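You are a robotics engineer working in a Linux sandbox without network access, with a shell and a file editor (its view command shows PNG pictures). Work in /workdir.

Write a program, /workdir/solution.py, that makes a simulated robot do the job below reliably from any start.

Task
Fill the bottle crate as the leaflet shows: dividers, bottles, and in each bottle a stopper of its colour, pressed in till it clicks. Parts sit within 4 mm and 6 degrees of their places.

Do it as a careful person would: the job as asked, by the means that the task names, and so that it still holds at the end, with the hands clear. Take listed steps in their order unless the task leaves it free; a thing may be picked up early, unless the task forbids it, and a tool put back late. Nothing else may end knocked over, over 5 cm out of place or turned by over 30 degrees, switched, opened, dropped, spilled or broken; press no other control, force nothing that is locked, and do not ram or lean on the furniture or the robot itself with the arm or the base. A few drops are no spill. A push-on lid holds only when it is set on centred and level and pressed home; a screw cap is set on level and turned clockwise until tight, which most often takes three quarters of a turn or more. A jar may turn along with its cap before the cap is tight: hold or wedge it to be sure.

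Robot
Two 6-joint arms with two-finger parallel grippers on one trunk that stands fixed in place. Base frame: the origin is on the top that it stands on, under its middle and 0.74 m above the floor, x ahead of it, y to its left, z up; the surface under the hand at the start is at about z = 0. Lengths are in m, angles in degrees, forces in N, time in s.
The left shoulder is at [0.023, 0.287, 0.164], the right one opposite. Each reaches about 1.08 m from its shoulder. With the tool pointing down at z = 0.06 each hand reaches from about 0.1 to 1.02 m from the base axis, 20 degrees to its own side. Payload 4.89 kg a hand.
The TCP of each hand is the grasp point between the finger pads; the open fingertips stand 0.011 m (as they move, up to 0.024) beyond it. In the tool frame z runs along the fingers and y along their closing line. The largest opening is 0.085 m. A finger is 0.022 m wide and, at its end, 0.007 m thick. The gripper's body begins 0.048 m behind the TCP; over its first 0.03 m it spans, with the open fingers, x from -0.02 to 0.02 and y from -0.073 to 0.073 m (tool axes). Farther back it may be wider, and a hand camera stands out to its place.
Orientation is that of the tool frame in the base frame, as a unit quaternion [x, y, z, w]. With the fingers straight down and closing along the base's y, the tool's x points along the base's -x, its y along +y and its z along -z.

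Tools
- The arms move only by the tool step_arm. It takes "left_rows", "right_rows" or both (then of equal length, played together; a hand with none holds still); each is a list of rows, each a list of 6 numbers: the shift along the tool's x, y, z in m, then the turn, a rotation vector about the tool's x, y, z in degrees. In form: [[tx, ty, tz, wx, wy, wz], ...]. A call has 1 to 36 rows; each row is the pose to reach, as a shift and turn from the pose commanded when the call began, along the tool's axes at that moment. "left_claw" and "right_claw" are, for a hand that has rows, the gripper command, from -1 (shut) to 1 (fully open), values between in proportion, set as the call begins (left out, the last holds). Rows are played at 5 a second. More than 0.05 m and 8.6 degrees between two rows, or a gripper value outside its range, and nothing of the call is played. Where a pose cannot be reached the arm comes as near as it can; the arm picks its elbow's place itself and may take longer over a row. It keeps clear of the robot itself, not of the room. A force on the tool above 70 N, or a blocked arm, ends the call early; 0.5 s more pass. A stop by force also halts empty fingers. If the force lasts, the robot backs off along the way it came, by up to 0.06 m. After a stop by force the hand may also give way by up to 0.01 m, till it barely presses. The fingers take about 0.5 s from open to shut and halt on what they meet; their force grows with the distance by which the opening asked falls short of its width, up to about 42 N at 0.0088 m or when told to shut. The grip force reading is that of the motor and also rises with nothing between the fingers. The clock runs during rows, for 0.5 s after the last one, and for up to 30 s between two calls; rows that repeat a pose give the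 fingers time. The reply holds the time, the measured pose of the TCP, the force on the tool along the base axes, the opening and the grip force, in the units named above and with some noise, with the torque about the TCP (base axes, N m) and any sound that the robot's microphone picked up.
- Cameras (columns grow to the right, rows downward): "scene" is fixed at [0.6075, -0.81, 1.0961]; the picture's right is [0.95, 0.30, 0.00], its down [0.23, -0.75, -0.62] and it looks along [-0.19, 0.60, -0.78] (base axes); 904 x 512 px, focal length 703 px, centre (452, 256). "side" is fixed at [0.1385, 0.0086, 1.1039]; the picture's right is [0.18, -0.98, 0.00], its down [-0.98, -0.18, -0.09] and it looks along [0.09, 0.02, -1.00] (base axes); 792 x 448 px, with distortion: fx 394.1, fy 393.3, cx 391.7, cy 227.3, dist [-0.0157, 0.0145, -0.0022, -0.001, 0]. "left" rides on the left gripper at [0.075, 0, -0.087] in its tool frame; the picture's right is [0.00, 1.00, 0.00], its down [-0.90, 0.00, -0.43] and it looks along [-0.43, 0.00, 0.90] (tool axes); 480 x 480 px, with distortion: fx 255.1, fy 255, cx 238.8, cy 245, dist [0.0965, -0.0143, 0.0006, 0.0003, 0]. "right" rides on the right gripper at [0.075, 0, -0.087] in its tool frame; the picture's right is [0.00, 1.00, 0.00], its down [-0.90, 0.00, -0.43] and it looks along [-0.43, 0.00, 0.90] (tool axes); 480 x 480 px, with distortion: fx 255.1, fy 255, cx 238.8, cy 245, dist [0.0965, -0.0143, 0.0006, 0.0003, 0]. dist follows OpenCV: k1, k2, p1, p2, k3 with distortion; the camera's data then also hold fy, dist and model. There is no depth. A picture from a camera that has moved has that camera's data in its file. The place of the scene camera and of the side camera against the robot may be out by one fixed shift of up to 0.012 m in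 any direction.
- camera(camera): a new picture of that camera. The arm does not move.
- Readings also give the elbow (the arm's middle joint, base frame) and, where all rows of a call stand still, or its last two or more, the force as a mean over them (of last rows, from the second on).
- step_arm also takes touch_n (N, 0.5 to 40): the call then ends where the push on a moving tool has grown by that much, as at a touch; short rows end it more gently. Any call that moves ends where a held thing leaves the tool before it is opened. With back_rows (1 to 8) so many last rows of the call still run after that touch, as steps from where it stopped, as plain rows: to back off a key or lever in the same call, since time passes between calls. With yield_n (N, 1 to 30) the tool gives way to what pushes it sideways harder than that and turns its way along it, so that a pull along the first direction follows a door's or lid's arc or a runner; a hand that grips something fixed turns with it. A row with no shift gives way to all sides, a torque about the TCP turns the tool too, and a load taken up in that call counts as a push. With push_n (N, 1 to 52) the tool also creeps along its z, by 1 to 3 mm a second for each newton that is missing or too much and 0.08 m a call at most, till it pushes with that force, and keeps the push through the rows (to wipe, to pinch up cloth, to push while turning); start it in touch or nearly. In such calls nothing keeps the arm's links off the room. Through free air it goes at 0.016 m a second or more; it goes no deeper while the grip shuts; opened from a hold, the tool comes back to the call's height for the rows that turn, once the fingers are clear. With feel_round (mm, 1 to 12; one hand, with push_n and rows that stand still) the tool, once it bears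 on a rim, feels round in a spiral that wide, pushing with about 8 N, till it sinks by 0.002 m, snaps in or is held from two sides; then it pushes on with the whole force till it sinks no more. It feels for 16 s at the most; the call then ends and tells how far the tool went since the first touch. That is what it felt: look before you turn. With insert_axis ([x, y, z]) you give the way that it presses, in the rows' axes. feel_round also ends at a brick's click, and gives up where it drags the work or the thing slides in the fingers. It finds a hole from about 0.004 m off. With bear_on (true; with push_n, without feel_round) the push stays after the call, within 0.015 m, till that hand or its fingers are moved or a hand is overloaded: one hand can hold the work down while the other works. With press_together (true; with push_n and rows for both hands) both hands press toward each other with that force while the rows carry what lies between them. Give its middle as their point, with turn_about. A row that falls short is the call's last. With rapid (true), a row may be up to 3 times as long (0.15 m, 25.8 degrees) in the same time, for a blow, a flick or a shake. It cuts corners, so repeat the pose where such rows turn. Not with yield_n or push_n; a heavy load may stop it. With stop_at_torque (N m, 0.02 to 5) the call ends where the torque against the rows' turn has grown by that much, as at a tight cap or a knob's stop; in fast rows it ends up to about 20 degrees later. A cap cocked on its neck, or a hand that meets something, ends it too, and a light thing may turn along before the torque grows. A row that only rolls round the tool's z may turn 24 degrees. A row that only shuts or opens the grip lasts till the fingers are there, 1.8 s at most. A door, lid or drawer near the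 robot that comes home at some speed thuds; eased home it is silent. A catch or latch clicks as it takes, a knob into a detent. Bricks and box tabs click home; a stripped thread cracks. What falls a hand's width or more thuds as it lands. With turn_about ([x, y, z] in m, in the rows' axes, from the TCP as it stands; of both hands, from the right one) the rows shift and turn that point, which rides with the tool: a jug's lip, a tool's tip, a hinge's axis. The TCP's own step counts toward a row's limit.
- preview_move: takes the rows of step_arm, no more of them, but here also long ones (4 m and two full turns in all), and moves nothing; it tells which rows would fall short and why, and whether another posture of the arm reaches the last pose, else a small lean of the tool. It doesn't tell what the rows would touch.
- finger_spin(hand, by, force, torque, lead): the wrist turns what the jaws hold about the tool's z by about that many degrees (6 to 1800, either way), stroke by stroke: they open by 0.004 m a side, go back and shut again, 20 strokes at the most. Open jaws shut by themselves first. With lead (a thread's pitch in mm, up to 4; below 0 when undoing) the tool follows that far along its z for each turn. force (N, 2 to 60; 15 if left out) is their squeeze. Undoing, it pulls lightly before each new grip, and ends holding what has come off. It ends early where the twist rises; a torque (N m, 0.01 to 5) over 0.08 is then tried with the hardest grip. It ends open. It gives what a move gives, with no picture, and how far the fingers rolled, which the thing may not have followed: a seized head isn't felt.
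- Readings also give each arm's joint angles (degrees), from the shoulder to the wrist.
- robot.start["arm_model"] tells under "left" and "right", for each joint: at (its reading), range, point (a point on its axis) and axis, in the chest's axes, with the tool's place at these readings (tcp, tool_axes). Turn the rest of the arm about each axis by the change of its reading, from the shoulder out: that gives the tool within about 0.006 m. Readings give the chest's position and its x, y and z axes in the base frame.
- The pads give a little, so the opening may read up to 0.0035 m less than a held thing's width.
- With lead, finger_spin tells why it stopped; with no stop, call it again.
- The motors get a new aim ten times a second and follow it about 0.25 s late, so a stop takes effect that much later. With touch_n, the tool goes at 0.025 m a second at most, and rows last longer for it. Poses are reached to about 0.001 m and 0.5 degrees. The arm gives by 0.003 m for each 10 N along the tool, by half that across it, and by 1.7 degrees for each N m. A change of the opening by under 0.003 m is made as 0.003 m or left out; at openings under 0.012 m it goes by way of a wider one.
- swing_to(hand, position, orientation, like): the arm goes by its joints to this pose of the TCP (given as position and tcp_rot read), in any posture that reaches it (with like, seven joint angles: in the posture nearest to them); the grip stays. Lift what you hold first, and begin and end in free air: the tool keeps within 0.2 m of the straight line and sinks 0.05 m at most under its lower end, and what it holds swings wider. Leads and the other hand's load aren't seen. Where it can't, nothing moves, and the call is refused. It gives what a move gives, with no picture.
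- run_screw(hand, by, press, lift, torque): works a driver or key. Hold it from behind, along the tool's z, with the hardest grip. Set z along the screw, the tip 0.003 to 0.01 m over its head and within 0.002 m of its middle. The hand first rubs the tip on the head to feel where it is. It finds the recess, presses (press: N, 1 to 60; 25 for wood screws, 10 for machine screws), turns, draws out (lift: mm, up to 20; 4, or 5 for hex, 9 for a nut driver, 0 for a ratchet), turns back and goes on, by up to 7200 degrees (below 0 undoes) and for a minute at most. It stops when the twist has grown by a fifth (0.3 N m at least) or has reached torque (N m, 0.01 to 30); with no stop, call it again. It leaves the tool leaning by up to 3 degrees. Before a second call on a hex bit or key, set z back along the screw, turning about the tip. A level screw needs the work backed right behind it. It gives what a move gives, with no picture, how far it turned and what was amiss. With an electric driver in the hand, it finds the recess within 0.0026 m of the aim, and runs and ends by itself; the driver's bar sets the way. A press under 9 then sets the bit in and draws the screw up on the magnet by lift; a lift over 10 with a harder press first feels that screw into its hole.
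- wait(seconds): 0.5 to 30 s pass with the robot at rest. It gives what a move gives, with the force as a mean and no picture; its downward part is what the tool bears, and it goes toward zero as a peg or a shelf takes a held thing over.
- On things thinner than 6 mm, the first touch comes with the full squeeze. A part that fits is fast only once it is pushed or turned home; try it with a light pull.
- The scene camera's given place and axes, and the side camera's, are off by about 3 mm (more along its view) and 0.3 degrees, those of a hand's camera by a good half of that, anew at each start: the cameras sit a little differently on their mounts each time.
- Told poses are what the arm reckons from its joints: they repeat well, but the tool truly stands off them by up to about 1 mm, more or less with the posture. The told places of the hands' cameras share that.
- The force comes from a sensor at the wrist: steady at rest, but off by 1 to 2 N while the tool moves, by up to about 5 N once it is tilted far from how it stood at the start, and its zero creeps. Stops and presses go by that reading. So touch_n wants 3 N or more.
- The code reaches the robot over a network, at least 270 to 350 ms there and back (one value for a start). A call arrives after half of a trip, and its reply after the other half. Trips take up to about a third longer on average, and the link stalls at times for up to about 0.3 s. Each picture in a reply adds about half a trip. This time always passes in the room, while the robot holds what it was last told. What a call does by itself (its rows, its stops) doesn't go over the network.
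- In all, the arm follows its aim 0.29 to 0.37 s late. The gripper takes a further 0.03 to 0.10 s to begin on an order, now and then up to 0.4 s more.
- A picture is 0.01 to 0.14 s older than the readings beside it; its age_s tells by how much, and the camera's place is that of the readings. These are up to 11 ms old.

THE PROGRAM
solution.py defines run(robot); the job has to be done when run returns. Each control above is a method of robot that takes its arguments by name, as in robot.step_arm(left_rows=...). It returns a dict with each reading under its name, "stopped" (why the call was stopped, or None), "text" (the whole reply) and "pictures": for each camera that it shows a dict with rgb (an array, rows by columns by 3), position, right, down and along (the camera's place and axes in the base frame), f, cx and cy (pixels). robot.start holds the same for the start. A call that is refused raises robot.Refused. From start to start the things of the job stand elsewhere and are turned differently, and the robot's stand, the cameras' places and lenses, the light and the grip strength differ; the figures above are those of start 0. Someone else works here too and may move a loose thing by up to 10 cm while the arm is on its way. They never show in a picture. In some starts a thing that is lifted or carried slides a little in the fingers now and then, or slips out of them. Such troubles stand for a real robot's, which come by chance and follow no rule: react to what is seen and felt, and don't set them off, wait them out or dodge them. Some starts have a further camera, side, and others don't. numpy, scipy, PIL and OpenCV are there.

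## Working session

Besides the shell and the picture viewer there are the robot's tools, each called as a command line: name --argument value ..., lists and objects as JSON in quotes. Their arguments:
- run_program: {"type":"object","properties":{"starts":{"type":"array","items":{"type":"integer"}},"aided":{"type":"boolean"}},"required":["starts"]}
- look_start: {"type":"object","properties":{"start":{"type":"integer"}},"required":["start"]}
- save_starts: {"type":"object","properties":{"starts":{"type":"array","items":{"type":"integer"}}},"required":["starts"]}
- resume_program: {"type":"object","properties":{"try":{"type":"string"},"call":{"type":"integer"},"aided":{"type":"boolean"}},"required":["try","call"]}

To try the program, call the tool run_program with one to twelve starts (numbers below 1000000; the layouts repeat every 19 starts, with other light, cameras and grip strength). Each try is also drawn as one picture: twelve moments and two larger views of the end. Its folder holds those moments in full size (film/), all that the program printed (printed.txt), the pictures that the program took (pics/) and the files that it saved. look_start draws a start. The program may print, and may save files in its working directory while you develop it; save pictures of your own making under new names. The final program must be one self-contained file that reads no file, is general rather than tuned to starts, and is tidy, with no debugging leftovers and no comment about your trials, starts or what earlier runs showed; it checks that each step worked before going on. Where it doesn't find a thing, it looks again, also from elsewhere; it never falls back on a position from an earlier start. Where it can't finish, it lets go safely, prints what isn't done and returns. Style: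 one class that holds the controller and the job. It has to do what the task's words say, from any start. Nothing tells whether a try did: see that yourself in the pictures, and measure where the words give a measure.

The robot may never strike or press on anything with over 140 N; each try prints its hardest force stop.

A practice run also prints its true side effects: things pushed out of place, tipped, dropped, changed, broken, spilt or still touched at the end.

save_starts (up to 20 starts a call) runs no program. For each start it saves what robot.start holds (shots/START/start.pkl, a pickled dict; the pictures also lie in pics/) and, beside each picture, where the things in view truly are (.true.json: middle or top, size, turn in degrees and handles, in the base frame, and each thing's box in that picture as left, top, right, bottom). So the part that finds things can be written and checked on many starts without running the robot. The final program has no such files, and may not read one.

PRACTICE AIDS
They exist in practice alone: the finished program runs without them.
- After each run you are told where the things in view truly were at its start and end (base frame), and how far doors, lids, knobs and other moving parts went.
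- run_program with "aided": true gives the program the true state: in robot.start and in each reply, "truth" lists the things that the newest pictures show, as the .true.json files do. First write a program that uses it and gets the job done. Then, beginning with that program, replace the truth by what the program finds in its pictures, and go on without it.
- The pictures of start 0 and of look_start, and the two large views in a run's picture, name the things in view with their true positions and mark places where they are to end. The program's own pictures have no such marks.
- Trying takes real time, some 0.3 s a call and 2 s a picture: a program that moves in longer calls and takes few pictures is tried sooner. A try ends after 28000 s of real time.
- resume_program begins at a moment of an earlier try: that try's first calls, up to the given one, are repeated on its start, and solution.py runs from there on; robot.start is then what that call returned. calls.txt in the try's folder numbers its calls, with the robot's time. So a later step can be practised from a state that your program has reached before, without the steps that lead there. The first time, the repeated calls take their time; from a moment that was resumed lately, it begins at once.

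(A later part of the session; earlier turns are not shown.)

```bash
cd /workdir && cat src/10_arm.py | sed -n 250,480p; cat src/20_view.py src/90_run.py
```

```text
                return False
            if load is not None and load.thing.kind == "bottle":
                tilts = self.tilt_of(poses @ load.grip)
                if tilts.max() > max(10, tilts[0] + 1, tilts[-1] + 1):
                    return False
            away = np.linalg.norm(poses[:, None, :3, 3] - tips, axis=2)
            wanted = np.minimum(0.02, np.min(needs + 0.1 * np.maximum(away - 0.03, 0), axis=1))
            return np.all(self.clearance(hand, line, **scene) >= wanted)

        first, last = self.skeleton(hand, [start, goal])[0]
        tips = np.array([first[:3, 3], last[:3, 3]])
        if free(start, goal):
            return [start, goal]
        for height in np.arange(max(tips[:, 2]), 0.5, 0.035):
            a, b = self.joints_for(hand, [self.raised(p, height - p[2, 3]) for p in (first, last)])
            if not np.isnan(a + b).any() and free(a, b) and free(start, a) and free(b, goal):
                return [start, a, b, goal]
        trees = [[[start]], [[goal]]]
        for _ in range(250):
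            via = self.random_posture(hand, start, goal)
            if self.clearance(hand, via, **scene)[0] < 0.02:
                continue
            joined = []
            for tree in trees:
                nearest = sorted(tree, key=lambda path: np.abs(path[-1] - via)[:3].sum())[:2]
                branch = next((path for path in [tree[0]] + nearest[:len(tree) - 1]
                               if free(path[-1], via)), None)
                if branch is not None:
                    tree.append(branch + [via])
                    joined.append(branch)
            if len(joined) == 2:
                return joined[0] + [via] + joined[1][::-1]
        return None

    def random_posture(self, hand, start, goal):
        """A posture near one of the two given ones, or a high one between them."""
        share = np.clip(self.random.uniform(-0.5, 1.5), 0, 1)
        near = start + share * (goal - start)
        via = near + self.random.normal(size=6) * [20, 15, 20, 0, 0, 40] * self.random.uniform(0.2, 1.3)
        if self.random.uniform() < 0.4:
            via[1:3] = self.random.choice(self.HIGH_POSTURES)
        low, high = self.joint_range[hand]
        via = np.clip(via, low + 4, high - 4)
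        via[3] += via[1] + via[2] - near[1] - near[2]
        return via

    # ------------------------------------------------------------------ moving

    def play(self, hand, poses, opening=None, **options):
        """Moves the tool through the poses, one a row. Returns why it stopped, or None."""
        stopped = None
        while len(poses) and not stopped:
            rows = np.array([self.offset(self.aim[hand], pose) for pose in poses[:36]])
            count = np.argmax(np.r_[np.linalg.norm(rows[:, 3:], axis=1) > 170, True])
            part, poses = poses[:count], poses[count:]
            call = {hand + "_rows": rows[:count].tolist()}
            if opening is not None:
                call[hand + "_claw"] = float(np.clip(2 * opening / self.FULL_OPENING - 1, -1, 1))
            self.state = self.robot.step_arm(**call, **options)
            stopped = self.state["stopped"]
            self.clicks += bool(re.search(r"heard:.*(snap|click)", self.state["text"]))
            strayed = np.linalg.norm(self.offset(part[-1], self.measured(hand))[:3]) > 0.0025
            self.aim[hand] = self.measured(hand) if stopped or strayed else part[-1]
        load = self.held[hand]
        if load and self.opening(hand) < 0.6 * load.hold.width:
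            load.thing.pose = self.aim[hand] @ load.grip
            self.lose(hand, load.thing, "slipped out of the fingers", load.place)
        return stopped

    def lose(self, hand, part, how, seat_pose=None):
        """Notes that a part has fallen, perhaps into its seat, and ends the present step."""
        self.held[hand], self.lost = None, (hand, part, seat_pose)
        self.fallen.add((part.kind, part.colour))
        self.forget(part)
        raise RuntimeError(f"the {part.kind} {how}")

    def move(self, hand, goal, stride=0.025, **options):
        """A straight move that starts and ends gently."""
        offset = self.offset(self.aim[hand], goal)
        count = int(1.5 * max(np.linalg.norm(offset[:3]) / stride, np.linalg.norm(offset[3:]) / 8)) + 1
        t = np.arange(1, count + 1) / count
        return self.play(hand, self.between(self.aim[hand], goal, t * t * (3 - 2 * t)), **options)

    def feel(self, hand, goals, stride, touch):
        """A slow move to a pose, or through several, that ends at a touch. Returns the way left."""
        corners, poses = [self.aim[hand], *np.reshape(goals, (-1, 4, 4))], []
        for start, end in zip(corners, corners[1:]):
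            count = int(np.linalg.norm(self.offset(start, end) / [1, 1, 1, 600, 600, 600]) / stride) + 1
            poses += list(self.between(start, end, np.arange(1, count + 1) / count))
        stopped = self.play(hand, poses, touch_n=touch)
        return np.linalg.norm(self.offset(self.aim[hand], corners[-1])[:3]) if stopped else 0

    def set_fingers(self, hand, opening):
        self.play(hand, [self.aim[hand]] * 3, opening)

    def accepts(self, hand, path):
        """Whether the robot's own check lets the arm go along a path."""
        line = np.concatenate([self.joint_line(a, b) for a, b in zip(path, path[1:])])
        picks = np.unique(np.linspace(0, len(line) - 1, 36).astype(int))
        rows = np.array([self.offset(self.aim[hand], p) for p in self.skeleton(hand, line[picks])[0]])
        for before, turn in zip(rows[:, 3:], rows[1:, 3:]):
            if np.linalg.norm(turn - before) > 180:
                turn -= 360 * self.unit(turn)
        try:
            return "fall short" not in self.robot.preview_move(**{hand + "_rows": rows.tolist()})["text"]
        except self.robot.Refused:
            return False

    def follow(self, hand, path, opening=None):
        """Plays a path that is given by its corners in joint space."""
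        stride = 0.03 if self.held[hand] else 0.045
        poses = []
        for start, end in zip(path, path[1:]):
            fine = self.skeleton(hand, np.linspace(start, end, 121))[0]
            shift = np.linalg.norm(np.diff(fine[:, :3, 3], axis=0), axis=1)
            turn = Rotation.from_matrix(fine[:-1, :3, :3].transpose(0, 2, 1) @ fine[1:, :3, :3])
            rows = np.r_[0, np.cumsum(np.maximum(shift / stride, np.degrees(turn.magnitude()) / 7.5))]
            if rows[-1] > 0.01:
                pace = np.r_[0.35, 0.7, np.ones(max(int(np.ceil(rows[-1] - 2.1)), 0)), 0.7, 0.35]
                shares = np.interp(np.cumsum(pace) / pace.sum(), rows / rows[-1], np.linspace(0, 1, 121))
                poses += list(self.skeleton(hand, start + shares[:, None] * (end - start))[0])
        if not poses:
            poses = [self.aim[hand]] * (opening is not None)
        if not poses:
            return
        stopped = self.play(hand, poses, opening)
        if stopped or np.linalg.norm(self.measured(hand)[:3, 3] - poses[-1][:3, 3]) > 0.006:
            raise RuntimeError(f"the {hand} arm did not get where it was sent ({stopped or 'fell short'})")

    def posture(self, hand):
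        """The joint angles of the pose last commanded."""
        joints = self.joints_for(hand, self.aim[hand])[0]
        return self.joints(hand) if np.isnan(joints[0]) else joints

    def rest_postures(self, hand):
        """Postures with the hand high up, those nearest to the present one first."""
        now = self.posture(hand)
        postures = np.array([(pan, lift, elbow, lift + elbow, 90, np.clip(now[5], -150, 150))
                             for pan in range(-150, 121, 15)
                             for lift, elbow in self.HIGH_POSTURES])
        postures = postures[self.can_swing(hand, postures[:, 0])]
        postures = postures[self.clearance(hand, postures, other=None) > 0.015]
        return postures[np.argsort(np.abs(postures - now)[:, :3] @ [1, 0.5, 0.25])]

    def room_for(self, hand, joints, **scene):
        """A path that takes the other arm clear of these postures, or None.

        The first posture is the present one. It needs no more room if the other arm stays where it is.
        """
        second = self.other(hand)
        alone = np.minimum(self.clearance(hand, joints, other=None, **scene), 0.025)

        def gaps(posture):
            return self.clearance(hand, joints, other=posture, **scene)

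        def lets_pass(posture):
            return gaps(posture) >= np.minimum(alone, 0.001)

        now = self.posture(second)
        lack = np.max(alone - gaps(now))
        if lack > 0:
            postures = self.rest_postures(second)
            postures = postures[self.clearance(second, postures) > 0.015]
            lacks = np.array([np.max(alone - gaps(posture)) for posture in postures])
            for index in np.argsort(np.ceil(np.maximum(lacks, 0) / 0.005), kind="stable")[:4]:
                if lacks[index] < lack and lets_pass(postures[index]).all():
                    path = self.find_path(second, now, postures[index])
                    if path and self.accepts(second, path):
                        return path
        return [now] if lets_pass(now)[1:].all() else None

    def rate(self, hand, tracks, **scene):
        """The cost of each track, a row of tool poses: lower with more room, infinite if blocked."""
        count, length = tracks.shape[:2]
        joints = self.joints_for(hand, tracks)
        joints[~self.can_swing(hand, joints[:, 0], scene.get("load"))] = np.nan
        gaps = self.clearance(hand, joints, other=None, **scene).reshape(count, length).min(axis=1)
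        costs = (np.abs(joints[::length] - self.posture(hand)) @ [2, 1, 1, 1, 1, 1.5]) / 1000
        costs += 1.5 * np.clip(1 - gaps / 0.025, 0, 1) ** 2 + (180 - self.tilt_of(tracks[:, -1])) / 60
        for failed_hand, failed in self.failed_poses:
            alike = np.linalg.norm((tracks[:, 0] - failed)[:, :3] * [1, 1, 1, 10], axis=(1, 2)) < 0.5
            costs += alike * (failed_hand == hand)
        return np.where(gaps > 0.003, costs, np.inf)

    @staticmethod
    def option(hand, track, cost, opening=None, ignore=(), onward=None, **more):
        """Something that a hand could go and do.

        track: the tool poses that it takes. opening: that of the fingers, if it is to change.
        ignore: the things that it may touch there. onward: the pose to which it goes afterwards.
        """
        return SimpleNamespace(hand=hand, track=track, cost=cost, opening=opening, ignore=ignore,
                               onward=track[0] if onward is None else onward, **more)

    def go_to_best(self, options):
        """Takes a hand to the start of the cheapest option's track that has a free path.

        The other arm makes room if it has to. Returns that option, or None.
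        """
        effort = dict.fromkeys(self.HANDS, 0)
        for option in sorted(options, key=lambda o: o.cost):
            hand, opening, ignore = option.hand, option.opening, option.ignore
            if np.isinf(option.cost) or effort[hand] >= 48:
                continue
            start, track = self.posture(hand), self.joints_for(hand, option.track)
            scene = dict(opening=opening, load=self.held[hand])
            least_room = self.room_for(hand, np.r_[[start], track], ignore=ignore, **scene)
            alone = least_room and self.find_path(hand, start, track[0], other=None, **scene)
            effort[hand] += 8 if least_room else 1
            if not alone:
                continue
            way = np.concatenate([*(self.joint_line(a, b, 8) for a, b in zip(alone, alone[1:])), track])
            onward = self.joints_for(hand, option.onward)[0]
            for needed in (np.r_[way, self.joint_line(track[0], onward, 8)], way, None):
                room = least_room if needed is None else self.room_for(hand, needed, ignore=ignore, **scene)
                path = room and self.find_path(hand, start, track[0], other=room[-1], **scene)
                if path:
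                    self.follow(self.other(hand), room)
                    if not self.accepts(hand, [*path, track[-1]]):
                        break
                    self.last_pose = hand, option.track[0]
                    self.follow(hand, path, opening)
                    return option
        return None

    # ------------------------------------------------------------------ cameras

    @classmethod
    def lens_pose(cls, picture):
        frame = cls.pose(picture["position"])
        axes = np.array([picture["right"], picture["down"], picture["along"]]).T
        frame[:3, :3] = Rotation.from_matrix(axes).as_matrix()
        return frame

    @staticmethod
    def rays_of(optics):
        """For each pixel its line of sight, in the camera's frame."""
        height, width = optics["rgb"].shape[:2]
        pixels = np.float64(np.dstack(np.meshgrid(range(width), range(height)))).reshape(-1, 1, 2)
        matrix = np.array([[optics["f"], 0, optics["cx"]],
                           [0, optics.get("fy", optics["f"]), optics["cy"]], [0, 0, 1]])
        flat = cv2.undistortPoints(pixels, matrix, np.array(optics.get("dist", np.zeros(5))))
        return np.dstack([flat.reshape(height, width, 2), np.ones((height, width))])

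    def view_from(self, hand, joints, tool):
        """What a hand's camera covers from a posture; free marks the pixels clear of the robot."""
        optics = self.robot.start["pictures"][hand]
        view = SimpleNamespace(hand=hand, tool=tool, lens=tool @ self.mount[hand], optics=optics)
        second = self.other(hand)
        links = self.arm_spheres(hand, joints, 0)[0][0, :-4]
        far = self.arm_spheres(second, self.joints(second), self.opening(second))
        mast = [(*self.apply(frame, np.multiply(half, (x, 0, z))), radius + half[1])
                for frame, half, radius in self.fixed_solids()[:3]
                for x in np.linspace(-1, 1, int(half[0] / 0.02) + 1)
                for z in np.linspace(-1, 1, int(half[2] / 0.015) + 1)]
        spheres = np.r_[links, far[0][0], far[1][0, :4], mast]
        turns = np.linspace(0, 2 * np.pi, 10, endpoint=False)[:, None, None]
        sight = spheres[:, :3] - view.lens[:3, 3]
        first = self.unit(np.cross(sight, view.lens[:3, 0]))
        rims = spheres[:, :3] + 1.15 * spheres[:, 3:] * (
            np.cos(turns) * first + np.sin(turns) * self.unit(np.cross(sight, first)))
        ahead = sight @ view.lens[:3, 2] > 0.3 * np.linalg.norm(sight, axis=1)
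        shapes = list(rims.transpose(1, 0, 2)[ahead])
        shapes += [foot + self.lathe(self.ARM_FOOT) for foot in self.foot.values()]
        shapes += [self.apply(tool, shape) for shape in self.gripper_shapes(self.opening(hand))]
        view.free = ~self.paint(view, shapes)
        return view

    @classmethod
    def gripper_shapes(cls, opening):
        """The gripper as its own camera sees it: convex pieces in the tool frame."""
        tip, half = cls.fingertip(opening), opening / 2
        shapes = [list(itertools.product((-0.02, 0.03), (-0.045, 0.045), (-0.075, -0.066))),
                  list(itertools.product((-0.015, 0.015), (-0.03, 0.03), (-0.066, -0.052)))]
        for s in (-1, 1):
            pieces = ((0.012, [(half - 0.0008, tip - 0.001), (half + 0.009, tip - 0.001),
                               (half + 0.016, tip - 0.04), (half - 0.0008, tip - 0.04)]),
                      (0.021, [(half - 0.001, tip - 0.042), (half + 0.011, tip - 0.038),
                               (half + 0.016, tip - 0.046), (0.024, -0.062), (0.005, -0.062)]),
                      (0.015, [(half + 0.008, tip - 0.038), (half + 0.031, tip - 0.039),
                               (0.08, -0.07), (0.024, -0.07)]))
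            shapes += [[(x, s * y, z) for x in (-depth, depth) for y, z in outline]
                       for depth, outline in pieces]
        return shapes

    @staticmethod
    def unit(vectors):
        return vectors / np.maximum(np.linalg.norm(vectors, axis=-1, keepdims=True), 1e-12)

    @staticmethod
    def project(view, points):
        """Column and row of points in a view."""
        optics = view.optics
        local = (np.asarray(points, float) - view.lens[:3, 3]) @ view.lens[:3, :3]
        depth = np.maximum(local[..., 2], 0.002)
        x, y = local[..., 0] / depth, local[..., 1] / depth
        k1, k2, p1, p2, k3 = optics.get("dist", np.zeros(5))
        r2 = np.minimum(x * x + y * y, 2.5)
        gain = 1 + r2 * (k1 + r2 * (k2 + r2 * k3))
        xy = np.clip(x * y, -2.5, 2.5)
        u = x * gain + 2 * p1 * xy + p2 * (r2 + 2 * np.minimum(x * x, 2.5))
        v = y * gain + 2 * p2 * xy + p1 * (r2 + 2 * np.minimum(y * y, 2.5))
        return np.stack([optics["f"] * u + optics["cx"],
                         optics.get("fy", optics["f"]) * v + optics["cy"]], axis=-1)

    @staticmethod
    def fill(canvas, pixels, value):
        corners = np.int32(np.round(np.clip(pixels, -3000, 3000) * 16))
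        cv2.fillConvexPoly(canvas, cv2.convexHull(corners), value, shift=4)

    def paint(self, view, shapes):
        """The pixels that convex shapes, each given by its corners, cover."""
        canvas = np.zeros(view.optics["rgb"].shape[:2], np.uint8)
        for shape in shapes:
            if np.max((shape - view.lens[:3, 3]) @ view.lens[:3, 2]) > 0:
                self.fill(canvas, self.project(view, shape), 1)
        return canvas.astype(bool)

    @staticmethod
    def sample(image, pixels):
        """Values of an image at a grid of pixels; zero outside of it."""
        return cv2.remap(np.float32(image), np.float32(np.clip(pixels, -9, 9999)), None, cv2.INTER_LINEAR)


def run(robot):
    CrateFiller(robot).run()
```

```bash
cd /workdir && cp v/final_f.py solution.py
```

```text
(no output)
```

run_program --starts '[135,136,137,138,139]'

```text
start 135: the program ran to its end; ended at 783 s after 362 calls; force stops 0; side effects: none; picture: runs/068_start135/film.png
truly, at the start (base frame, m): slotted divider middle [0.532, -0.09, 0.044], turned -2.0 degrees; slotted divider middle [0.531, -0.146, 0.044], turned -2.0 degrees; cream liqueur bottle middle [0.201, 0.105, 0.075], turned 86.0 degrees; cream liqueur bottle middle [0.423, 0.243, 0.075], turned -111.0 degrees; red liqueur bottle middle [0.209, 0.356, 0.075], turned -27.0 degrees; red liqueur bottle middle [0.445, 0.53, 0.075], turned 70.0 degrees; green liqueur bottle middle [0.176, 0.22, 0.075], turned 125.0 degrees; green liqueur bottle middle [0.469, 0.358, 0.075], turned -144.0 degrees; cream stopper middle [0.199, 0.011, 0.015], turned 6.0 degrees; cream stopper middle [0.095, -0.129, 0.015], turned 172.0 degrees; red stopper middle [0.614, -0.216, 0.015], turned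 -141.0 degrees; red stopper middle [0.483, -0.036, 0.015], turned -89.0 degrees; green stopper middle [0.43, -0.25, 0.013], turned 106.0 degrees; green stopper middle [0.266, -0.065, 0.015], turned 41.0 degrees; divider rack middle [0.531, -0.118, 0.013], turned -2.0 degrees; leaflet middle [0.674, 0.21, 0.133], turned -90.0 degrees
truly, at the end (base frame, m): slotted divider middle [0.359, 0.058, 0.04], turned 0.0 degrees; slotted divider middle [0.359, 0.12, 0.04], turned 0.0 degrees; cream liqueur bottle middle [0.39, 0.152, 0.083], turned 120.0 degrees; cream liqueur bottle middle [0.329, 0.15, 0.083], turned -134.0 degrees; red liqueur bottle middle [0.389, 0.092, 0.083], turned -64.0 degrees; red liqueur bottle middle [0.329, 0.088, 0.083], turned 53.0 degrees; green liqueur bottle middle [0.391, 0.029, 0.083], turned 102.0 degrees; green liqueur bottle middle [0.329, 0.027, 0.083], turned 138.0 degrees; cream stopper middle [0.39, 0.152, 0.159], turned 17.0 degrees; cream stopper middle [0.329, 0.15, 0.159], turned -109.0 degrees; red stopper middle [0.329, 0.088, 0.159], turned 142.0 degrees; red stopper middle [0.389, 0.092, 0.159], turned -73.0 degrees; green stopper middle [0.329, 0.027, 0.159], turned 152.0 degrees; green stopper middle [0.391, 0.029, 0.159], turned 7.0 degrees; bottle crate middle [0.359, 0.09, 0.035], turned -90.0 degrees; stopper block middle [0.34, -0.206, 0.01], turned -81.0 degrees
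Trying again: the stopper does not show where it should be.
The crate is filled.

start 136: the program ran to its end; ended at 823 s after 377 calls; force stops 0; side effects: none; picture: runs/068_start136/film.png
truly, at the start (base frame, m): slotted divider middle [0.415, -0.205, 0.044], turned 9.0 degrees; slotted divider middle [0.424, -0.261, 0.044], turned 9.0 degrees; cream liqueur bottle middle [0.332, 0.193, 0.075], turned 10.0 degrees; cream liqueur bottle middle [0.398, 0.319, 0.075], turned 125.0 degrees; red liqueur bottle middle [0.188, -0.002, 0.075], turned -19.0 degrees; red liqueur bottle middle [0.5, 0.101, 0.075], turned 72.0 degrees; green liqueur bottle middle [0.218, 0.11, 0.075], turned 38.0 degrees; green liqueur bottle middle [0.207, 0.3, 0.075], turned -61.0 degrees; cream stopper middle [0.337, -0.333, 0.015], turned 99.0 degrees; cream stopper middle [0.385, -0.478, 0.015], turned -125.0 degrees; red stopper middle [0.342, -0.184, 0.015], turned -169.0 degrees; red stopper middle [0.155, -0.069, 0.015], turned 5.0 degrees; green stopper middle [0.2, -0.388, 0.015], turned -123.0 degrees; green stopper middle [0.483, -0.109, 0.015], turned -160.0 degrees; leaflet middle [0.648, 0.144, 0.133], turned -91.0 degrees; divider rack middle [0.42, -0.233, 0.013], turned 9.0 degrees
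truly, at the end (base frame, m): slotted divider middle [0.357, 0.02, 0.04], turned 0.0 degrees; slotted divider middle [0.358, -0.042, 0.04], turned 0.0 degrees; cream liqueur bottle middle [0.39, 0.051, 0.083], turned -5.0 degrees; cream liqueur bottle middle [0.325, 0.051, 0.083], turned 141.0 degrees; red liqueur bottle middle [0.39, -0.011, 0.083], turned -44.0 degrees; red liqueur bottle middle [0.325, -0.011, 0.083], turned 81.0 degrees; green liqueur bottle middle [0.388, -0.073, 0.083], turned 15.0 degrees; green liqueur bottle middle [0.329, -0.072, 0.083], turned -68.0 degrees; cream stopper middle [0.325, 0.051, 0.159], turned 124.0 degrees; cream stopper middle [0.39, 0.051, 0.159], turned -48.0 degrees; red stopper middle [0.325, -0.011, 0.159], turned 35.0 degrees; red stopper middle [0.39, -0.011, 0.159], turned 23.0 degrees; green stopper middle [0.329, -0.072, 0.159], turned -150.0 degrees; green stopper middle [0.388, -0.073, 0.159], turned -125.0 degrees; bottle crate middle [0.358, -0.011, 0.035], turned -90.0 degrees; divider rack middle [0.42, -0.233, 0.013], turned 9.0 degrees
Trying again: the bottle slipped out of the fingers.
The crate is filled.

start 137: the program ran to its end; ended at 779 s after 365 calls; force stops 0; side effects: none; picture: runs/068_start137/film.png
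truly, at the start (base frame, m): slotted divider middle [0.528, -0.208, 0.044], turned -31.0 degrees; slotted divider middle [0.499, -0.256, 0.044], turned -31.0 degrees; cream liqueur bottle middle [0.269, 0.092, 0.075], turned 120.0 degrees; cream liqueur bottle middle [0.259, 0.324, 0.075], turned -70.0 degrees; red liqueur bottle middle [0.192, 0.194, 0.075], turned -164.0 degrees; red liqueur bottle middle [0.438, 0.023, 0.075], turned 69.0 degrees; green liqueur bottle middle [0.167, 0.062, 0.075], turned -145.0 degrees; green liqueur bottle middle [0.389, 0.149, 0.075], turned -64.0 degrees; cream stopper middle [0.016, -0.124, 0.015], turned -173.0 degrees; cream stopper middle [0.476, -0.05, 0.015], turned -23.0 degrees; red stopper middle [0.123, -0.059, 0.015], turned 2.0 degrees; red stopper middle [0.405, -0.375, 0.015], turned 117.0 degrees; green stopper middle [0.374, -0.238, 0.015], turned -119.0 degrees; green stopper middle [0.149, -0.325, 0.015], turned -97.0 degrees; leaflet middle [0.619, 0.125, 0.133], turned -89.0 degrees; divider rack middle [0.514, -0.232, 0.013], turned -31.0 degrees
truly, at the end (base frame, m): slotted divider middle [0.31, -0.092, 0.04], turned 0.0 degrees; slotted divider middle [0.31, -0.03, 0.04], turned 0.0 degrees; cream liqueur bottle middle [0.342, 0.002, 0.083], turned 107.0 degrees; cream liqueur bottle middle [0.279, 0.002, 0.083], turned -89.0 degrees; red liqueur bottle middle [0.281, -0.062, 0.083], turned 155.0 degrees; red liqueur bottle middle [0.342, -0.061, 0.083], turned 43.0 degrees; green liqueur bottle middle [0.343, -0.123, 0.083], turned -175.0 degrees; green liqueur bottle middle [0.28, -0.123, 0.083], turned -71.0 degrees; cream stopper middle [0.279, 0.002, 0.159], turned -135.0 degrees; cream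 stopper middle [0.342, 0.002, 0.159], turned -28.0 degrees; red stopper middle [0.342, -0.061, 0.159], turned 20.0 degrees; red stopper middle [0.281, -0.062, 0.159], turned 169.0 degrees; green stopper middle [0.343, -0.123, 0.159], turned -46.0 degrees; green stopper middle [0.28, -0.123, 0.159], turned -139.0 degrees; bottle crate middle [0.31, -0.061, 0.035], turned -90.0 degrees
Trying again: the stopper does not show where it should be.
The crate is filled.

start 138: the program ran to its end; ended at 705 s after 319 calls; force stops 0; side effects: none; picture: runs/068_start138/film.png
truly, at the start (base frame, m): slotted divider middle [0.486, -0.009, 0.044], turned -11.0 degrees; slotted divider middle [0.476, -0.064, 0.044], turned -11.0 degrees; cream liqueur bottle middle [0.364, 0.39, 0.075], turned 64.0 degrees; cream liqueur bottle middle [0.354, 0.579, 0.075], turned 93.0 degrees; red liqueur bottle middle [0.505, 0.426, 0.075], turned 169.0 degrees; red liqueur bottle middle [0.207, 0.612, 0.075], turned 30.0 degrees; green liqueur bottle middle [0.327, 0.483, 0.075], turned 71.0 degrees; green liqueur bottle middle [0.446, 0.547, 0.075], turned 138.0 degrees; cream stopper middle [0.196, -0.125, 0.015], turned -36.0 degrees; cream stopper middle [0.144, 0.158, 0.015], turned 93.0 degrees; red stopper middle [0.483, -0.167, 0.015], turned -87.0 degrees; red stopper middle [0.236, 0.202, 0.015], turned -153.0 degrees; green stopper middle [0.484, 0.121, 0.015], turned 5.0 degrees; green stopper middle [0.35, 0.041, 0.015], turned 24.0 degrees; divider rack middle [0.481, -0.036, 0.013], turned -11.0 degrees; stopper block middle [0.314, -0.085, 0.01], turned -90.0 degrees
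truly, at the end (base frame, m): slotted divider middle [0.36, 0.159, 0.04], turned 0.0 degrees; slotted divider middle [0.36, 0.221, 0.04], turned 0.0 degrees; cream liqueur bottle middle [0.391, 0.252, 0.083], turned 41.0 degrees; cream liqueur bottle middle [0.33, 0.252, 0.083], turned 28.0 degrees; red liqueur bottle middle [0.39, 0.191, 0.083], turned 95.0 degrees; red liqueur bottle middle [0.329, 0.19, 0.083], turned -72.0 degrees; green liqueur bottle middle [0.33, 0.127, 0.083], turned 5.0 degrees; green liqueur bottle middle [0.391, 0.127, 0.083], turned 84.0 degrees; cream stopper middle [0.391, 0.252, 0.159], turned -1.0 degrees; cream stopper middle [0.33, 0.252, 0.159], turned 125.0 degrees; red stopper middle [0.39, 0.191, 0.159], turned -60.0 degrees; red stopper middle [0.329, 0.19, 0.159], turned 174.0 degrees; green stopper middle [0.33, 0.127, 0.159], turned 57.0 degrees; green stopper middle [0.391, 0.127, 0.159], turned 74.0 degrees; stopper block middle [0.314, -0.085, 0.01], turned -90.0 degrees; bottle crate middle [0.359, 0.19, 0.035], turned -90.0 degrees
The crate is filled.

start 139: the program ran to its end; ended at 706 s after 327 calls; force stops 0; side effects: none; picture: runs/068_start139/film.png
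truly, at the start (base frame, m): slotted divider middle [0.469, -0.242, 0.044], turned -1.0 degrees; slotted divider middle [0.468, -0.298, 0.044], turned -1.0 degrees; cream liqueur bottle middle [0.451, 0.023, 0.075], turned 23.0 degrees; cream liqueur bottle middle [0.364, 0.107, 0.075], turned 115.0 degrees; red liqueur bottle middle [0.257, 0.2, 0.075], turned -90.0 degrees; red liqueur bottle middle [0.425, 0.304, 0.075], turned 136.0 degrees; green liqueur bottle middle [0.218, 0.279, 0.075], turned 162.0 degrees; green liqueur bottle middle [0.155, -0.034, 0.075], turned 8.0 degrees; cream stopper middle [0.218, -0.504, 0.015], turned 51.0 degrees; cream stopper middle [0.46, -0.051, 0.015], turned -83.0 degrees; red stopper middle [0.399, -0.396, 0.015], turned -75.0 degrees; red stopper middle [0.111, -0.278, 0.015], turned 30.0 degrees; green stopper middle [0.084, -0.182, 0.015], turned -126.0 degrees; green stopper middle [0.364, -0.325, 0.015], turned -129.0 degrees; leaflet middle [0.608, 0.127, 0.133], turned -88.0 degrees; divider rack middle [0.468, -0.27, 0.013], turned -1.0 degrees
truly, at the end (base frame, m): slotted divider middle [0.31, -0.031, 0.04], turned 0.0 degrees; slotted divider middle [0.31, -0.093, 0.04], turned 0.0 degrees; cream liqueur bottle middle [0.341, 0.001, 0.083], turned 12.0 degrees; cream liqueur bottle middle [0.28, -0.001, 0.083], turned 97.0 degrees; red liqueur bottle middle [0.343, -0.062, 0.083], turned -72.0 degrees; red liqueur bottle middle [0.281, -0.062, 0.083], turned 78.0 degrees; green liqueur bottle middle [0.28, -0.124, 0.083], turned 87.0 degrees; green liqueur bottle middle [0.343, -0.124, 0.083], turned 18.0 degrees; cream stopper middle [0.28, -0.001, 0.159], turned 50.0 degrees; cream stopper middle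 [0.341, 0.001, 0.159], turned -82.0 degrees; red stopper middle [0.343, -0.062, 0.159], turned -40.0 degrees; red stopper middle [0.281, -0.062, 0.159], turned 138.0 degrees; green stopper middle [0.343, -0.124, 0.159], turned -104.0 degrees; green stopper middle [0.28, -0.124, 0.159], turned -93.0 degrees; bottle crate middle [0.31, -0.061, 0.035], turned -90.0 degrees
The crate is filled.
```

View /workdir/runs/068_start136/film.png

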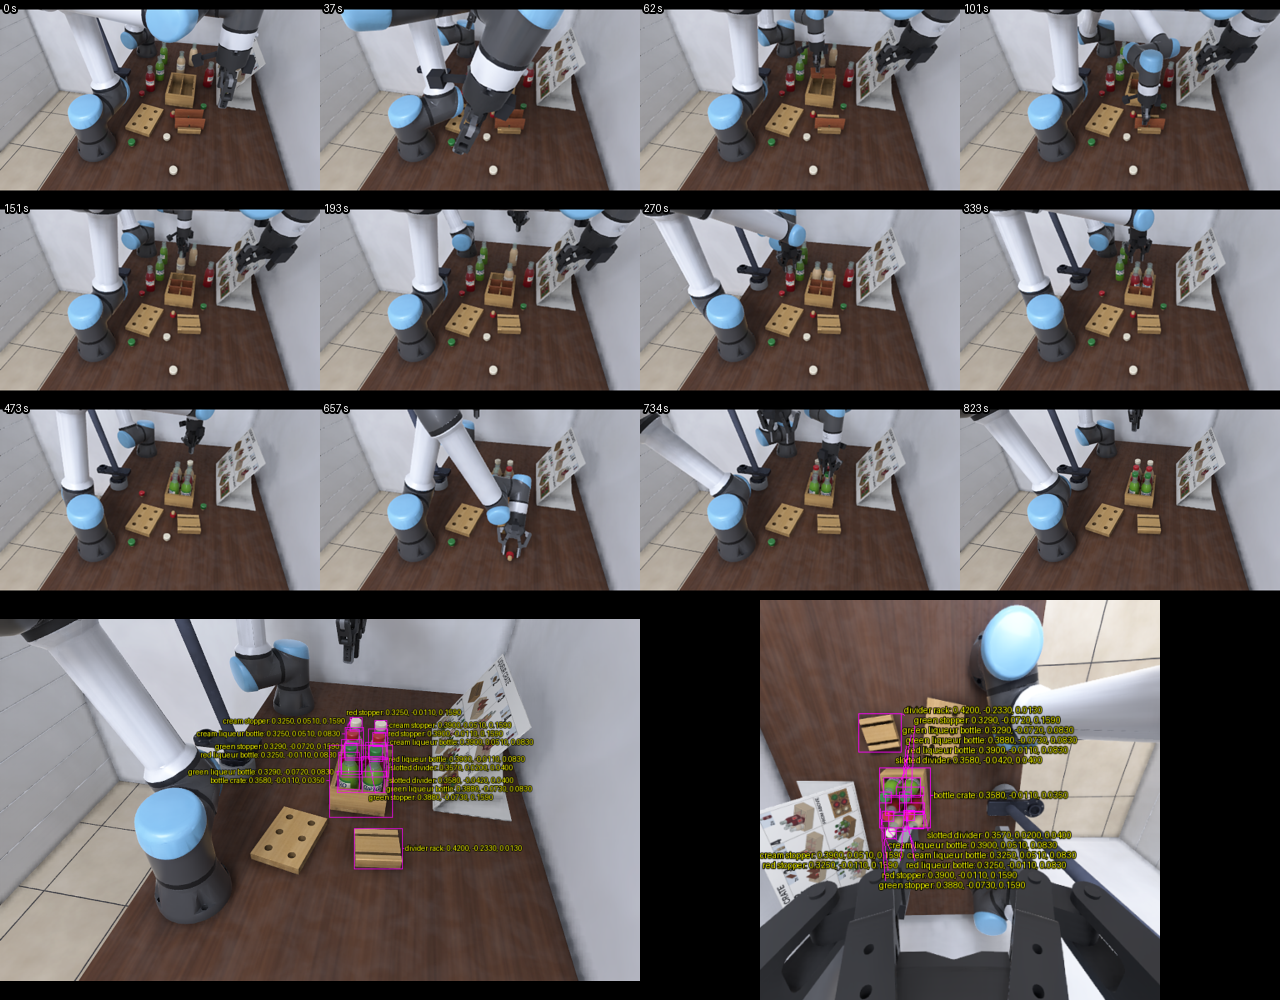

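run_program --starts '[140,141,142,143,144]'

```text
start 140: the program ran to its end; ended at 777 s after 368 calls; force stops 0; side effects: none; picture: runs/069_start140/film.png
truly, at the start (base frame, m): slotted divider middle [0.487, -0.328, 0.044], turned -17.0 degrees; slotted divider middle [0.47, -0.382, 0.044], turned -17.0 degrees; cream liqueur bottle middle [0.378, 0.211, 0.075], turned -17.0 degrees; cream liqueur bottle middle [0.098, 0.083, 0.075], turned 113.0 degrees; red liqueur bottle middle [0.185, 0.053, 0.075], turned -30.0 degrees; red liqueur bottle middle [0.412, 0.052, 0.075], turned -105.0 degrees; green liqueur bottle middle [0.495, 0.024, 0.075], turned -174.0 degrees; green liqueur bottle middle [0.263, 0.26, 0.075], turned 98.0 degrees; cream stopper middle [0.459, -0.457, 0.015], turned -138.0 degrees; cream stopper middle [0.485, -0.201, 0.015], turned 116.0 degrees; red stopper middle [0.336, -0.25, 0.015], turned 125.0 degrees; red stopper middle [0.447, -0.257, 0.015], turned 34.0 degrees; green stopper middle [0.155, -0.138, 0.015], turned -14.0 degrees; green stopper middle [0.265, -0.256, 0.015], turned 58.0 degrees; leaflet middle [0.661, 0.035, 0.133], turned -94.0 degrees; divider rack middle [0.478, -0.355, 0.013], turned -17.0 degrees
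truly, at the end (base frame, m): slotted divider middle [0.36, -0.141, 0.04], turned 0.0 degrees; slotted divider middle [0.36, -0.08, 0.04], turned 0.0 degrees; cream liqueur bottle middle [0.329, -0.048, 0.083], turned -35.0 degrees; cream liqueur bottle middle [0.391, -0.049, 0.083], turned 75.0 degrees; red liqueur bottle middle [0.326, -0.112, 0.083], turned 20.0 degrees; red liqueur bottle middle [0.392, -0.111, 0.083], turned -80.0 degrees; green liqueur bottle middle [0.392, -0.171, 0.083], turned 175.0 degrees; green liqueur bottle middle [0.33, -0.173, 0.083], turned 53.0 degrees; cream stopper middle [0.329, -0.048, 0.159], turned -46.0 degrees; cream stopper middle [0.391, -0.049, 0.159], turned 145.0 degrees; red stopper middle [0.326, -0.112, 0.159], turned 73.0 degrees; red stopper middle [0.392, -0.111, 0.159], turned 51.0 degrees; green stopper middle [0.392, -0.171, 0.159], turned -12.0 degrees; green stopper middle [0.33, -0.173, 0.159], turned 16.0 degrees
Trying again: the bottle stopped 22 mm above its seat.
Trying again: the bottle slipped out of the fingers.
The crate is filled.

start 141: the program ran to its end; ended at 713 s after 333 calls; force stops 0; side effects: none; picture: runs/069_start141/film.png
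truly, at the start (base frame, m): slotted divider middle [0.498, -0.196, 0.044], turned -2.0 degrees; slotted divider middle [0.496, -0.252, 0.044], turned -2.0 degrees; cream liqueur bottle middle [0.225, 0.37, 0.075], turned -14.0 degrees; cream liqueur bottle middle [0.288, 0.224, 0.075], turned -92.0 degrees; red liqueur bottle middle [0.521, 0.171, 0.075], turned 83.0 degrees; red liqueur bottle middle [0.501, -0.102, 0.075], turned -32.0 degrees; green liqueur bottle middle [0.213, 0.149, 0.075], turned -115.0 degrees; green liqueur bottle middle [0.424, 0.494, 0.075], turned -165.0 degrees; cream stopper middle [0.226, -0.397, 0.015], turned 91.0 degrees; cream stopper middle [0.138, -0.233, 0.015], turned 110.0 degrees; red stopper middle [0.534, -0.32, 0.015], turned -111.0 degrees; red stopper middle [0.191, -0.091, 0.015], turned 67.0 degrees; green stopper middle [0.048, -0.192, 0.015], turned -46.0 degrees; green stopper middle [0.25, -0.143, 0.015], turned 24.0 degrees; leaflet middle [0.661, 0.143, 0.133], turned -90.0 degrees; bottle crate middle [0.36, -0.01, 0.035], turned -90.0 degrees
truly, at the end (base frame, m): slotted divider middle [0.359, -0.041, 0.04], turned 0.0 degrees; slotted divider middle [0.358, 0.021, 0.04], turned 0.0 degrees; cream liqueur bottle middle [0.329, 0.052, 0.083], turned -36.0 degrees; cream liqueur bottle middle [0.39, 0.051, 0.083], turned -115.0 degrees; red liqueur bottle middle [0.329, -0.011, 0.083], turned 71.0 degrees; red liqueur bottle middle [0.39, -0.011, 0.083], turned -40.0 degrees; green liqueur bottle middle [0.389, -0.075, 0.083], turned -148.0 degrees; green liqueur bottle middle [0.327, -0.075, 0.083], turned 103.0 degrees; cream stopper middle [0.329, 0.052, 0.159], turned 110.0 degrees; cream stopper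 middle [0.39, 0.051, 0.159], turned 128.0 degrees; red stopper middle [0.329, -0.011, 0.159], turned -30.0 degrees; red stopper middle [0.39, -0.011, 0.159], turned 82.0 degrees; green stopper middle [0.389, -0.075, 0.159], turned -19.0 degrees; green stopper middle [0.327, -0.075, 0.159], turned 28.0 degrees; bottle crate middle [0.359, -0.01, 0.035], turned -90.0 degrees
The crate is filled.

start 142: the program ran to its end; ended at 665 s after 320 calls; force stops 0; side effects: none; picture: runs/069_start142/film.png
truly, at the start (base frame, m): slotted divider middle [0.563, -0.183, 0.044], turned 29.0 degrees; slotted divider middle [0.59, -0.232, 0.044], turned 29.0 degrees; cream liqueur bottle middle [0.162, -0.15, 0.075], turned -94.0 degrees; cream liqueur bottle middle [0.459, 0.362, 0.075], turned -156.0 degrees; red liqueur bottle middle [0.267, 0.269, 0.075], turned -49.0 degrees; red liqueur bottle middle [0.434, 0.247, 0.075], turned -76.0 degrees; green liqueur bottle middle [0.424, 0.17, 0.075], turned -179.0 degrees; green liqueur bottle middle [0.191, -0.043, 0.075], turned 130.0 degrees; cream stopper middle [0.404, -0.161, 0.015], turned 113.0 degrees; cream stopper middle [0.282, -0.16, 0.015], turned -46.0 degrees; red stopper middle [0.489, -0.329, 0.015], turned -101.0 degrees; red stopper middle [0.112, -0.309, 0.015], turned 157.0 degrees; green stopper middle [0.552, -0.106, 0.015], turned 106.0 degrees; green stopper middle [0.198, -0.218, 0.015], turned -14.0 degrees; leaflet middle [0.631, 0.19, 0.133], turned -86.0 degrees; divider rack middle [0.576, -0.207, 0.013], turned 29.0 degrees
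truly, at the end (base frame, m): slotted divider middle [0.359, -0.041, 0.04], turned 0.0 degrees; slotted divider middle [0.36, 0.021, 0.04], turned 0.0 degrees; cream liqueur bottle middle [0.391, 0.051, 0.083], turned -96.0 degrees; cream liqueur bottle middle [0.33, 0.053, 0.083], turned 150.0 degrees; red liqueur bottle middle [0.329, -0.008, 0.083], turned -88.0 degrees; red liqueur bottle middle [0.392, -0.008, 0.083], turned -100.0 degrees; green liqueur bottle middle [0.328, -0.07, 0.083], turned 152.0 degrees; green liqueur bottle middle [0.391, -0.07, 0.083], turned 138.0 degrees; cream stopper middle [0.391, 0.051, 0.159], turned 104.0 degrees; cream stopper middle [0.33, 0.053, 0.159], turned -25.0 degrees; red stopper middle [0.392, -0.008, 0.159], turned -86.0 degrees; red stopper middle [0.329, -0.008, 0.159], turned -176.0 degrees; green stopper middle [0.391, -0.07, 0.159], turned 49.0 degrees; green stopper middle [0.328, -0.07, 0.159], turned 8.0 degrees; bottle crate middle [0.36, -0.01, 0.035], turned -90.0 degrees
The crate is filled.

start 143: the program ran to its end; ended at 693 s after 329 calls; force stops 0; side effects: none; picture: runs/069_start143/film.png
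truly, at the start (base frame, m): slotted divider middle [0.563, -0.244, 0.044], turned 13.0 degrees; slotted divider middle [0.576, -0.298, 0.044], turned 13.0 degrees; cream liqueur bottle middle [0.229, -0.024, 0.075], turned 110.0 degrees; cream liqueur bottle middle [0.382, 0.252, 0.075], turned 94.0 degrees; red liqueur bottle middle [0.228, 0.247, 0.075], turned -38.0 degrees; red liqueur bottle middle [0.499, 0.069, 0.075], turned -14.0 degrees; green liqueur bottle middle [0.254, 0.332, 0.075], turned 105.0 degrees; green liqueur bottle middle [0.337, 0.056, 0.075], turned -89.0 degrees; cream stopper middle [0.449, -0.283, 0.015], turned -73.0 degrees; cream stopper middle [0.21, -0.387, 0.015], turned -159.0 degrees; red stopper middle [0.462, -0.376, 0.015], turned -59.0 degrees; red stopper middle [0.485, -0.053, 0.015], turned 162.0 degrees; green stopper middle [0.328, -0.531, 0.015], turned -14.0 degrees; green stopper middle [0.229, -0.197, 0.015], turned -29.0 degrees; leaflet middle [0.658, 0.058, 0.133], turned -87.0 degrees; stopper block middle [0.314, -0.385, 0.01], turned -90.0 degrees
truly, at the end (base frame, m): slotted divider middle [0.359, -0.079, 0.04], turned 0.0 degrees; slotted divider middle [0.359, -0.141, 0.04], turned 0.0 degrees; cream liqueur bottle middle [0.392, -0.048, 0.083], turned 119.0 degrees; cream liqueur bottle middle [0.33, -0.048, 0.083], turned 61.0 degrees; red liqueur bottle middle [0.329, -0.11, 0.083], turned -107.0 degrees; red liqueur bottle middle [0.389, -0.11, 0.083], turned -80.0 degrees; green liqueur bottle middle [0.329, -0.172, 0.083], turned 69.0 degrees; green liqueur bottle middle [0.391, -0.171, 0.083], turned -98.0 degrees; cream stopper middle [0.392, -0.048, 0.159], turned -82.0 degrees; cream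 stopper middle [0.33, -0.048, 0.159], turned -86.0 degrees; red stopper middle [0.389, -0.11, 0.159], turned -31.0 degrees; red stopper middle [0.329, -0.11, 0.159], turned 134.0 degrees; green stopper middle [0.329, -0.172, 0.159], turned 5.0 degrees; green stopper middle [0.391, -0.171, 0.159], turned 62.0 degrees; bottle crate middle [0.359, -0.11, 0.035], turned -90.0 degrees; stopper block middle [0.314, -0.385, 0.01], turned -90.0 degrees
The crate is filled.

start 144: the program ran to its end; ended at 763 s after 350 calls; force stops 0; side effects: none; picture: runs/069_start144/film.png
truly, at the start (base frame, m): slotted divider middle [0.565, -0.188, 0.044], turned -12.0 degrees; slotted divider middle [0.554, -0.243, 0.044], turned -12.0 degrees; cream liqueur bottle middle [0.447, 0.284, 0.075], turned 38.0 degrees; cream liqueur bottle middle [0.513, 0.066, 0.075], turned 7.0 degrees; red liqueur bottle middle [0.143, 0.133, 0.075], turned 86.0 degrees; red liqueur bottle middle [0.359, 0.197, 0.075], turned 36.0 degrees; green liqueur bottle middle [0.255, 0.25, 0.075], turned -46.0 degrees; green liqueur bottle middle [0.381, 0.383, 0.075], turned 115.0 degrees; cream stopper middle [0.203, -0.07, 0.015], turned 29.0 degrees; cream stopper middle [0.444, -0.207, 0.015], turned 24.0 degrees; red stopper middle [0.182, -0.162, 0.015], turned -48.0 degrees; red stopper middle [0.49, -0.418, 0.015], turned -81.0 degrees; green stopper middle [0.189, -0.338, 0.015], turned -101.0 degrees; green stopper middle [0.554, -0.364, 0.015], turned -123.0 degrees; leaflet middle [0.673, 0.105, 0.133], turned -91.0 degrees; divider rack middle [0.56, -0.215, 0.013], turned -12.0 degrees
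truly, at the end (base frame, m): slotted divider middle [0.358, 0.021, 0.04], turned 0.0 degrees; slotted divider middle [0.358, -0.041, 0.04], turned 0.0 degrees; cream liqueur bottle middle [0.329, 0.052, 0.083], turned 40.0 degrees; cream liqueur bottle middle [0.389, 0.053, 0.083], turned 12.0 degrees; red liqueur bottle middle [0.39, -0.009, 0.083], turned 78.0 degrees; red liqueur bottle middle [0.328, -0.01, 0.083], turned 23.0 degrees; green liqueur bottle middle [0.391, -0.07, 0.083], turned -71.0 degrees; green liqueur bottle middle [0.327, -0.071, 0.083], turned 85.0 degrees; cream stopper middle [0.389, 0.053, 0.159], turned 26.0 degrees; cream stopper middle [0.329, 0.052, 0.159], turned 49.0 degrees; red stopper middle [0.328, -0.01, 0.159], turned -37.0 degrees; red stopper middle [0.39, -0.009, 0.159], turned -11.0 degrees; green stopper middle [0.391, -0.07, 0.159], turned -71.0 degrees; green stopper middle [0.327, -0.071, 0.159], turned -40.0 degrees; bottle crate middle [0.358, -0.01, 0.035], turned -90.0 degrees
Trying again: the stopper does not show where it should be.
The crate is filled.
```

```bash
cd /workdir && cmp solution.py v/final_f.py && echo "solution = final_f"; ls runs/069_start140; head -5 runs/069_start140/calls.txt | cut -c1-260; for d in runs/06[89]_start*; do echo "$d clicks $(grep -ciE 'click|snap' $d/calls.txt) thuds $(grep -ci thud $d/calls.txt)"; done; cat story | head -30
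```

```text
solution = final_f
calls.txt
film
film.png
pics
printed.txt
solution.py
1 0.3 s preview_move
2 3.1 s step_arm
3 3.4 s camera
4 5.3 s preview_move
5 7.6 s step_arm
runs/068_start135 clicks 0 thuds 0
runs/068_start136 clicks 0 thuds 0
runs/068_start137 clicks 0 thuds 0
runs/068_start138 clicks 0 thuds 0
runs/068_start139 clicks 0 thuds 0
runs/069_start140 clicks 0 thuds 0
runs/069_start141 clicks 0 thuds 0
runs/069_start142 clicks 0 thuds 0
runs/069_start143 clicks 0 thuds 0
runs/069_start144 clicks 0 thuds 0
#!/bin/bash
# ./story RUNDIR [regex on STEP] : short account of troubled steps
awk -v pat="$2" '/^STEP/{buf=$2" "$3": "; t=0; on=($0~pat)} 
/^DROP/{buf=buf" DROP"$3$4$5; t=1} /^Trying/{s=$0; sub(/Trying again: (the )?/,"",s); if(s!~/slipped/||!d) buf=buf" !"s; t=1} /^  pick/{buf=buf" P"substr($2,1,1) ($3==k?"":substr($3,1,1)) $7} /^  put_down/{buf=buf" put"} /^  insert/{buf=buf" ins"} /^  press/{buf=buf" press"} /^  drag/{buf=buf" DRAG"}
/^RESULT/{if(t&&on) print buf" => "$NF; t=0} /^STEP/{} /^END|^CRASH|^Not done/{print}' $1/log.txt | sed -e 's/ out of the fingers//g' -e 's/ where it should be//g' -e 's/above its seat/above/g' -e 's/ on their way to the [a-z]*//g' | cut -c1-${3:-420}
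```

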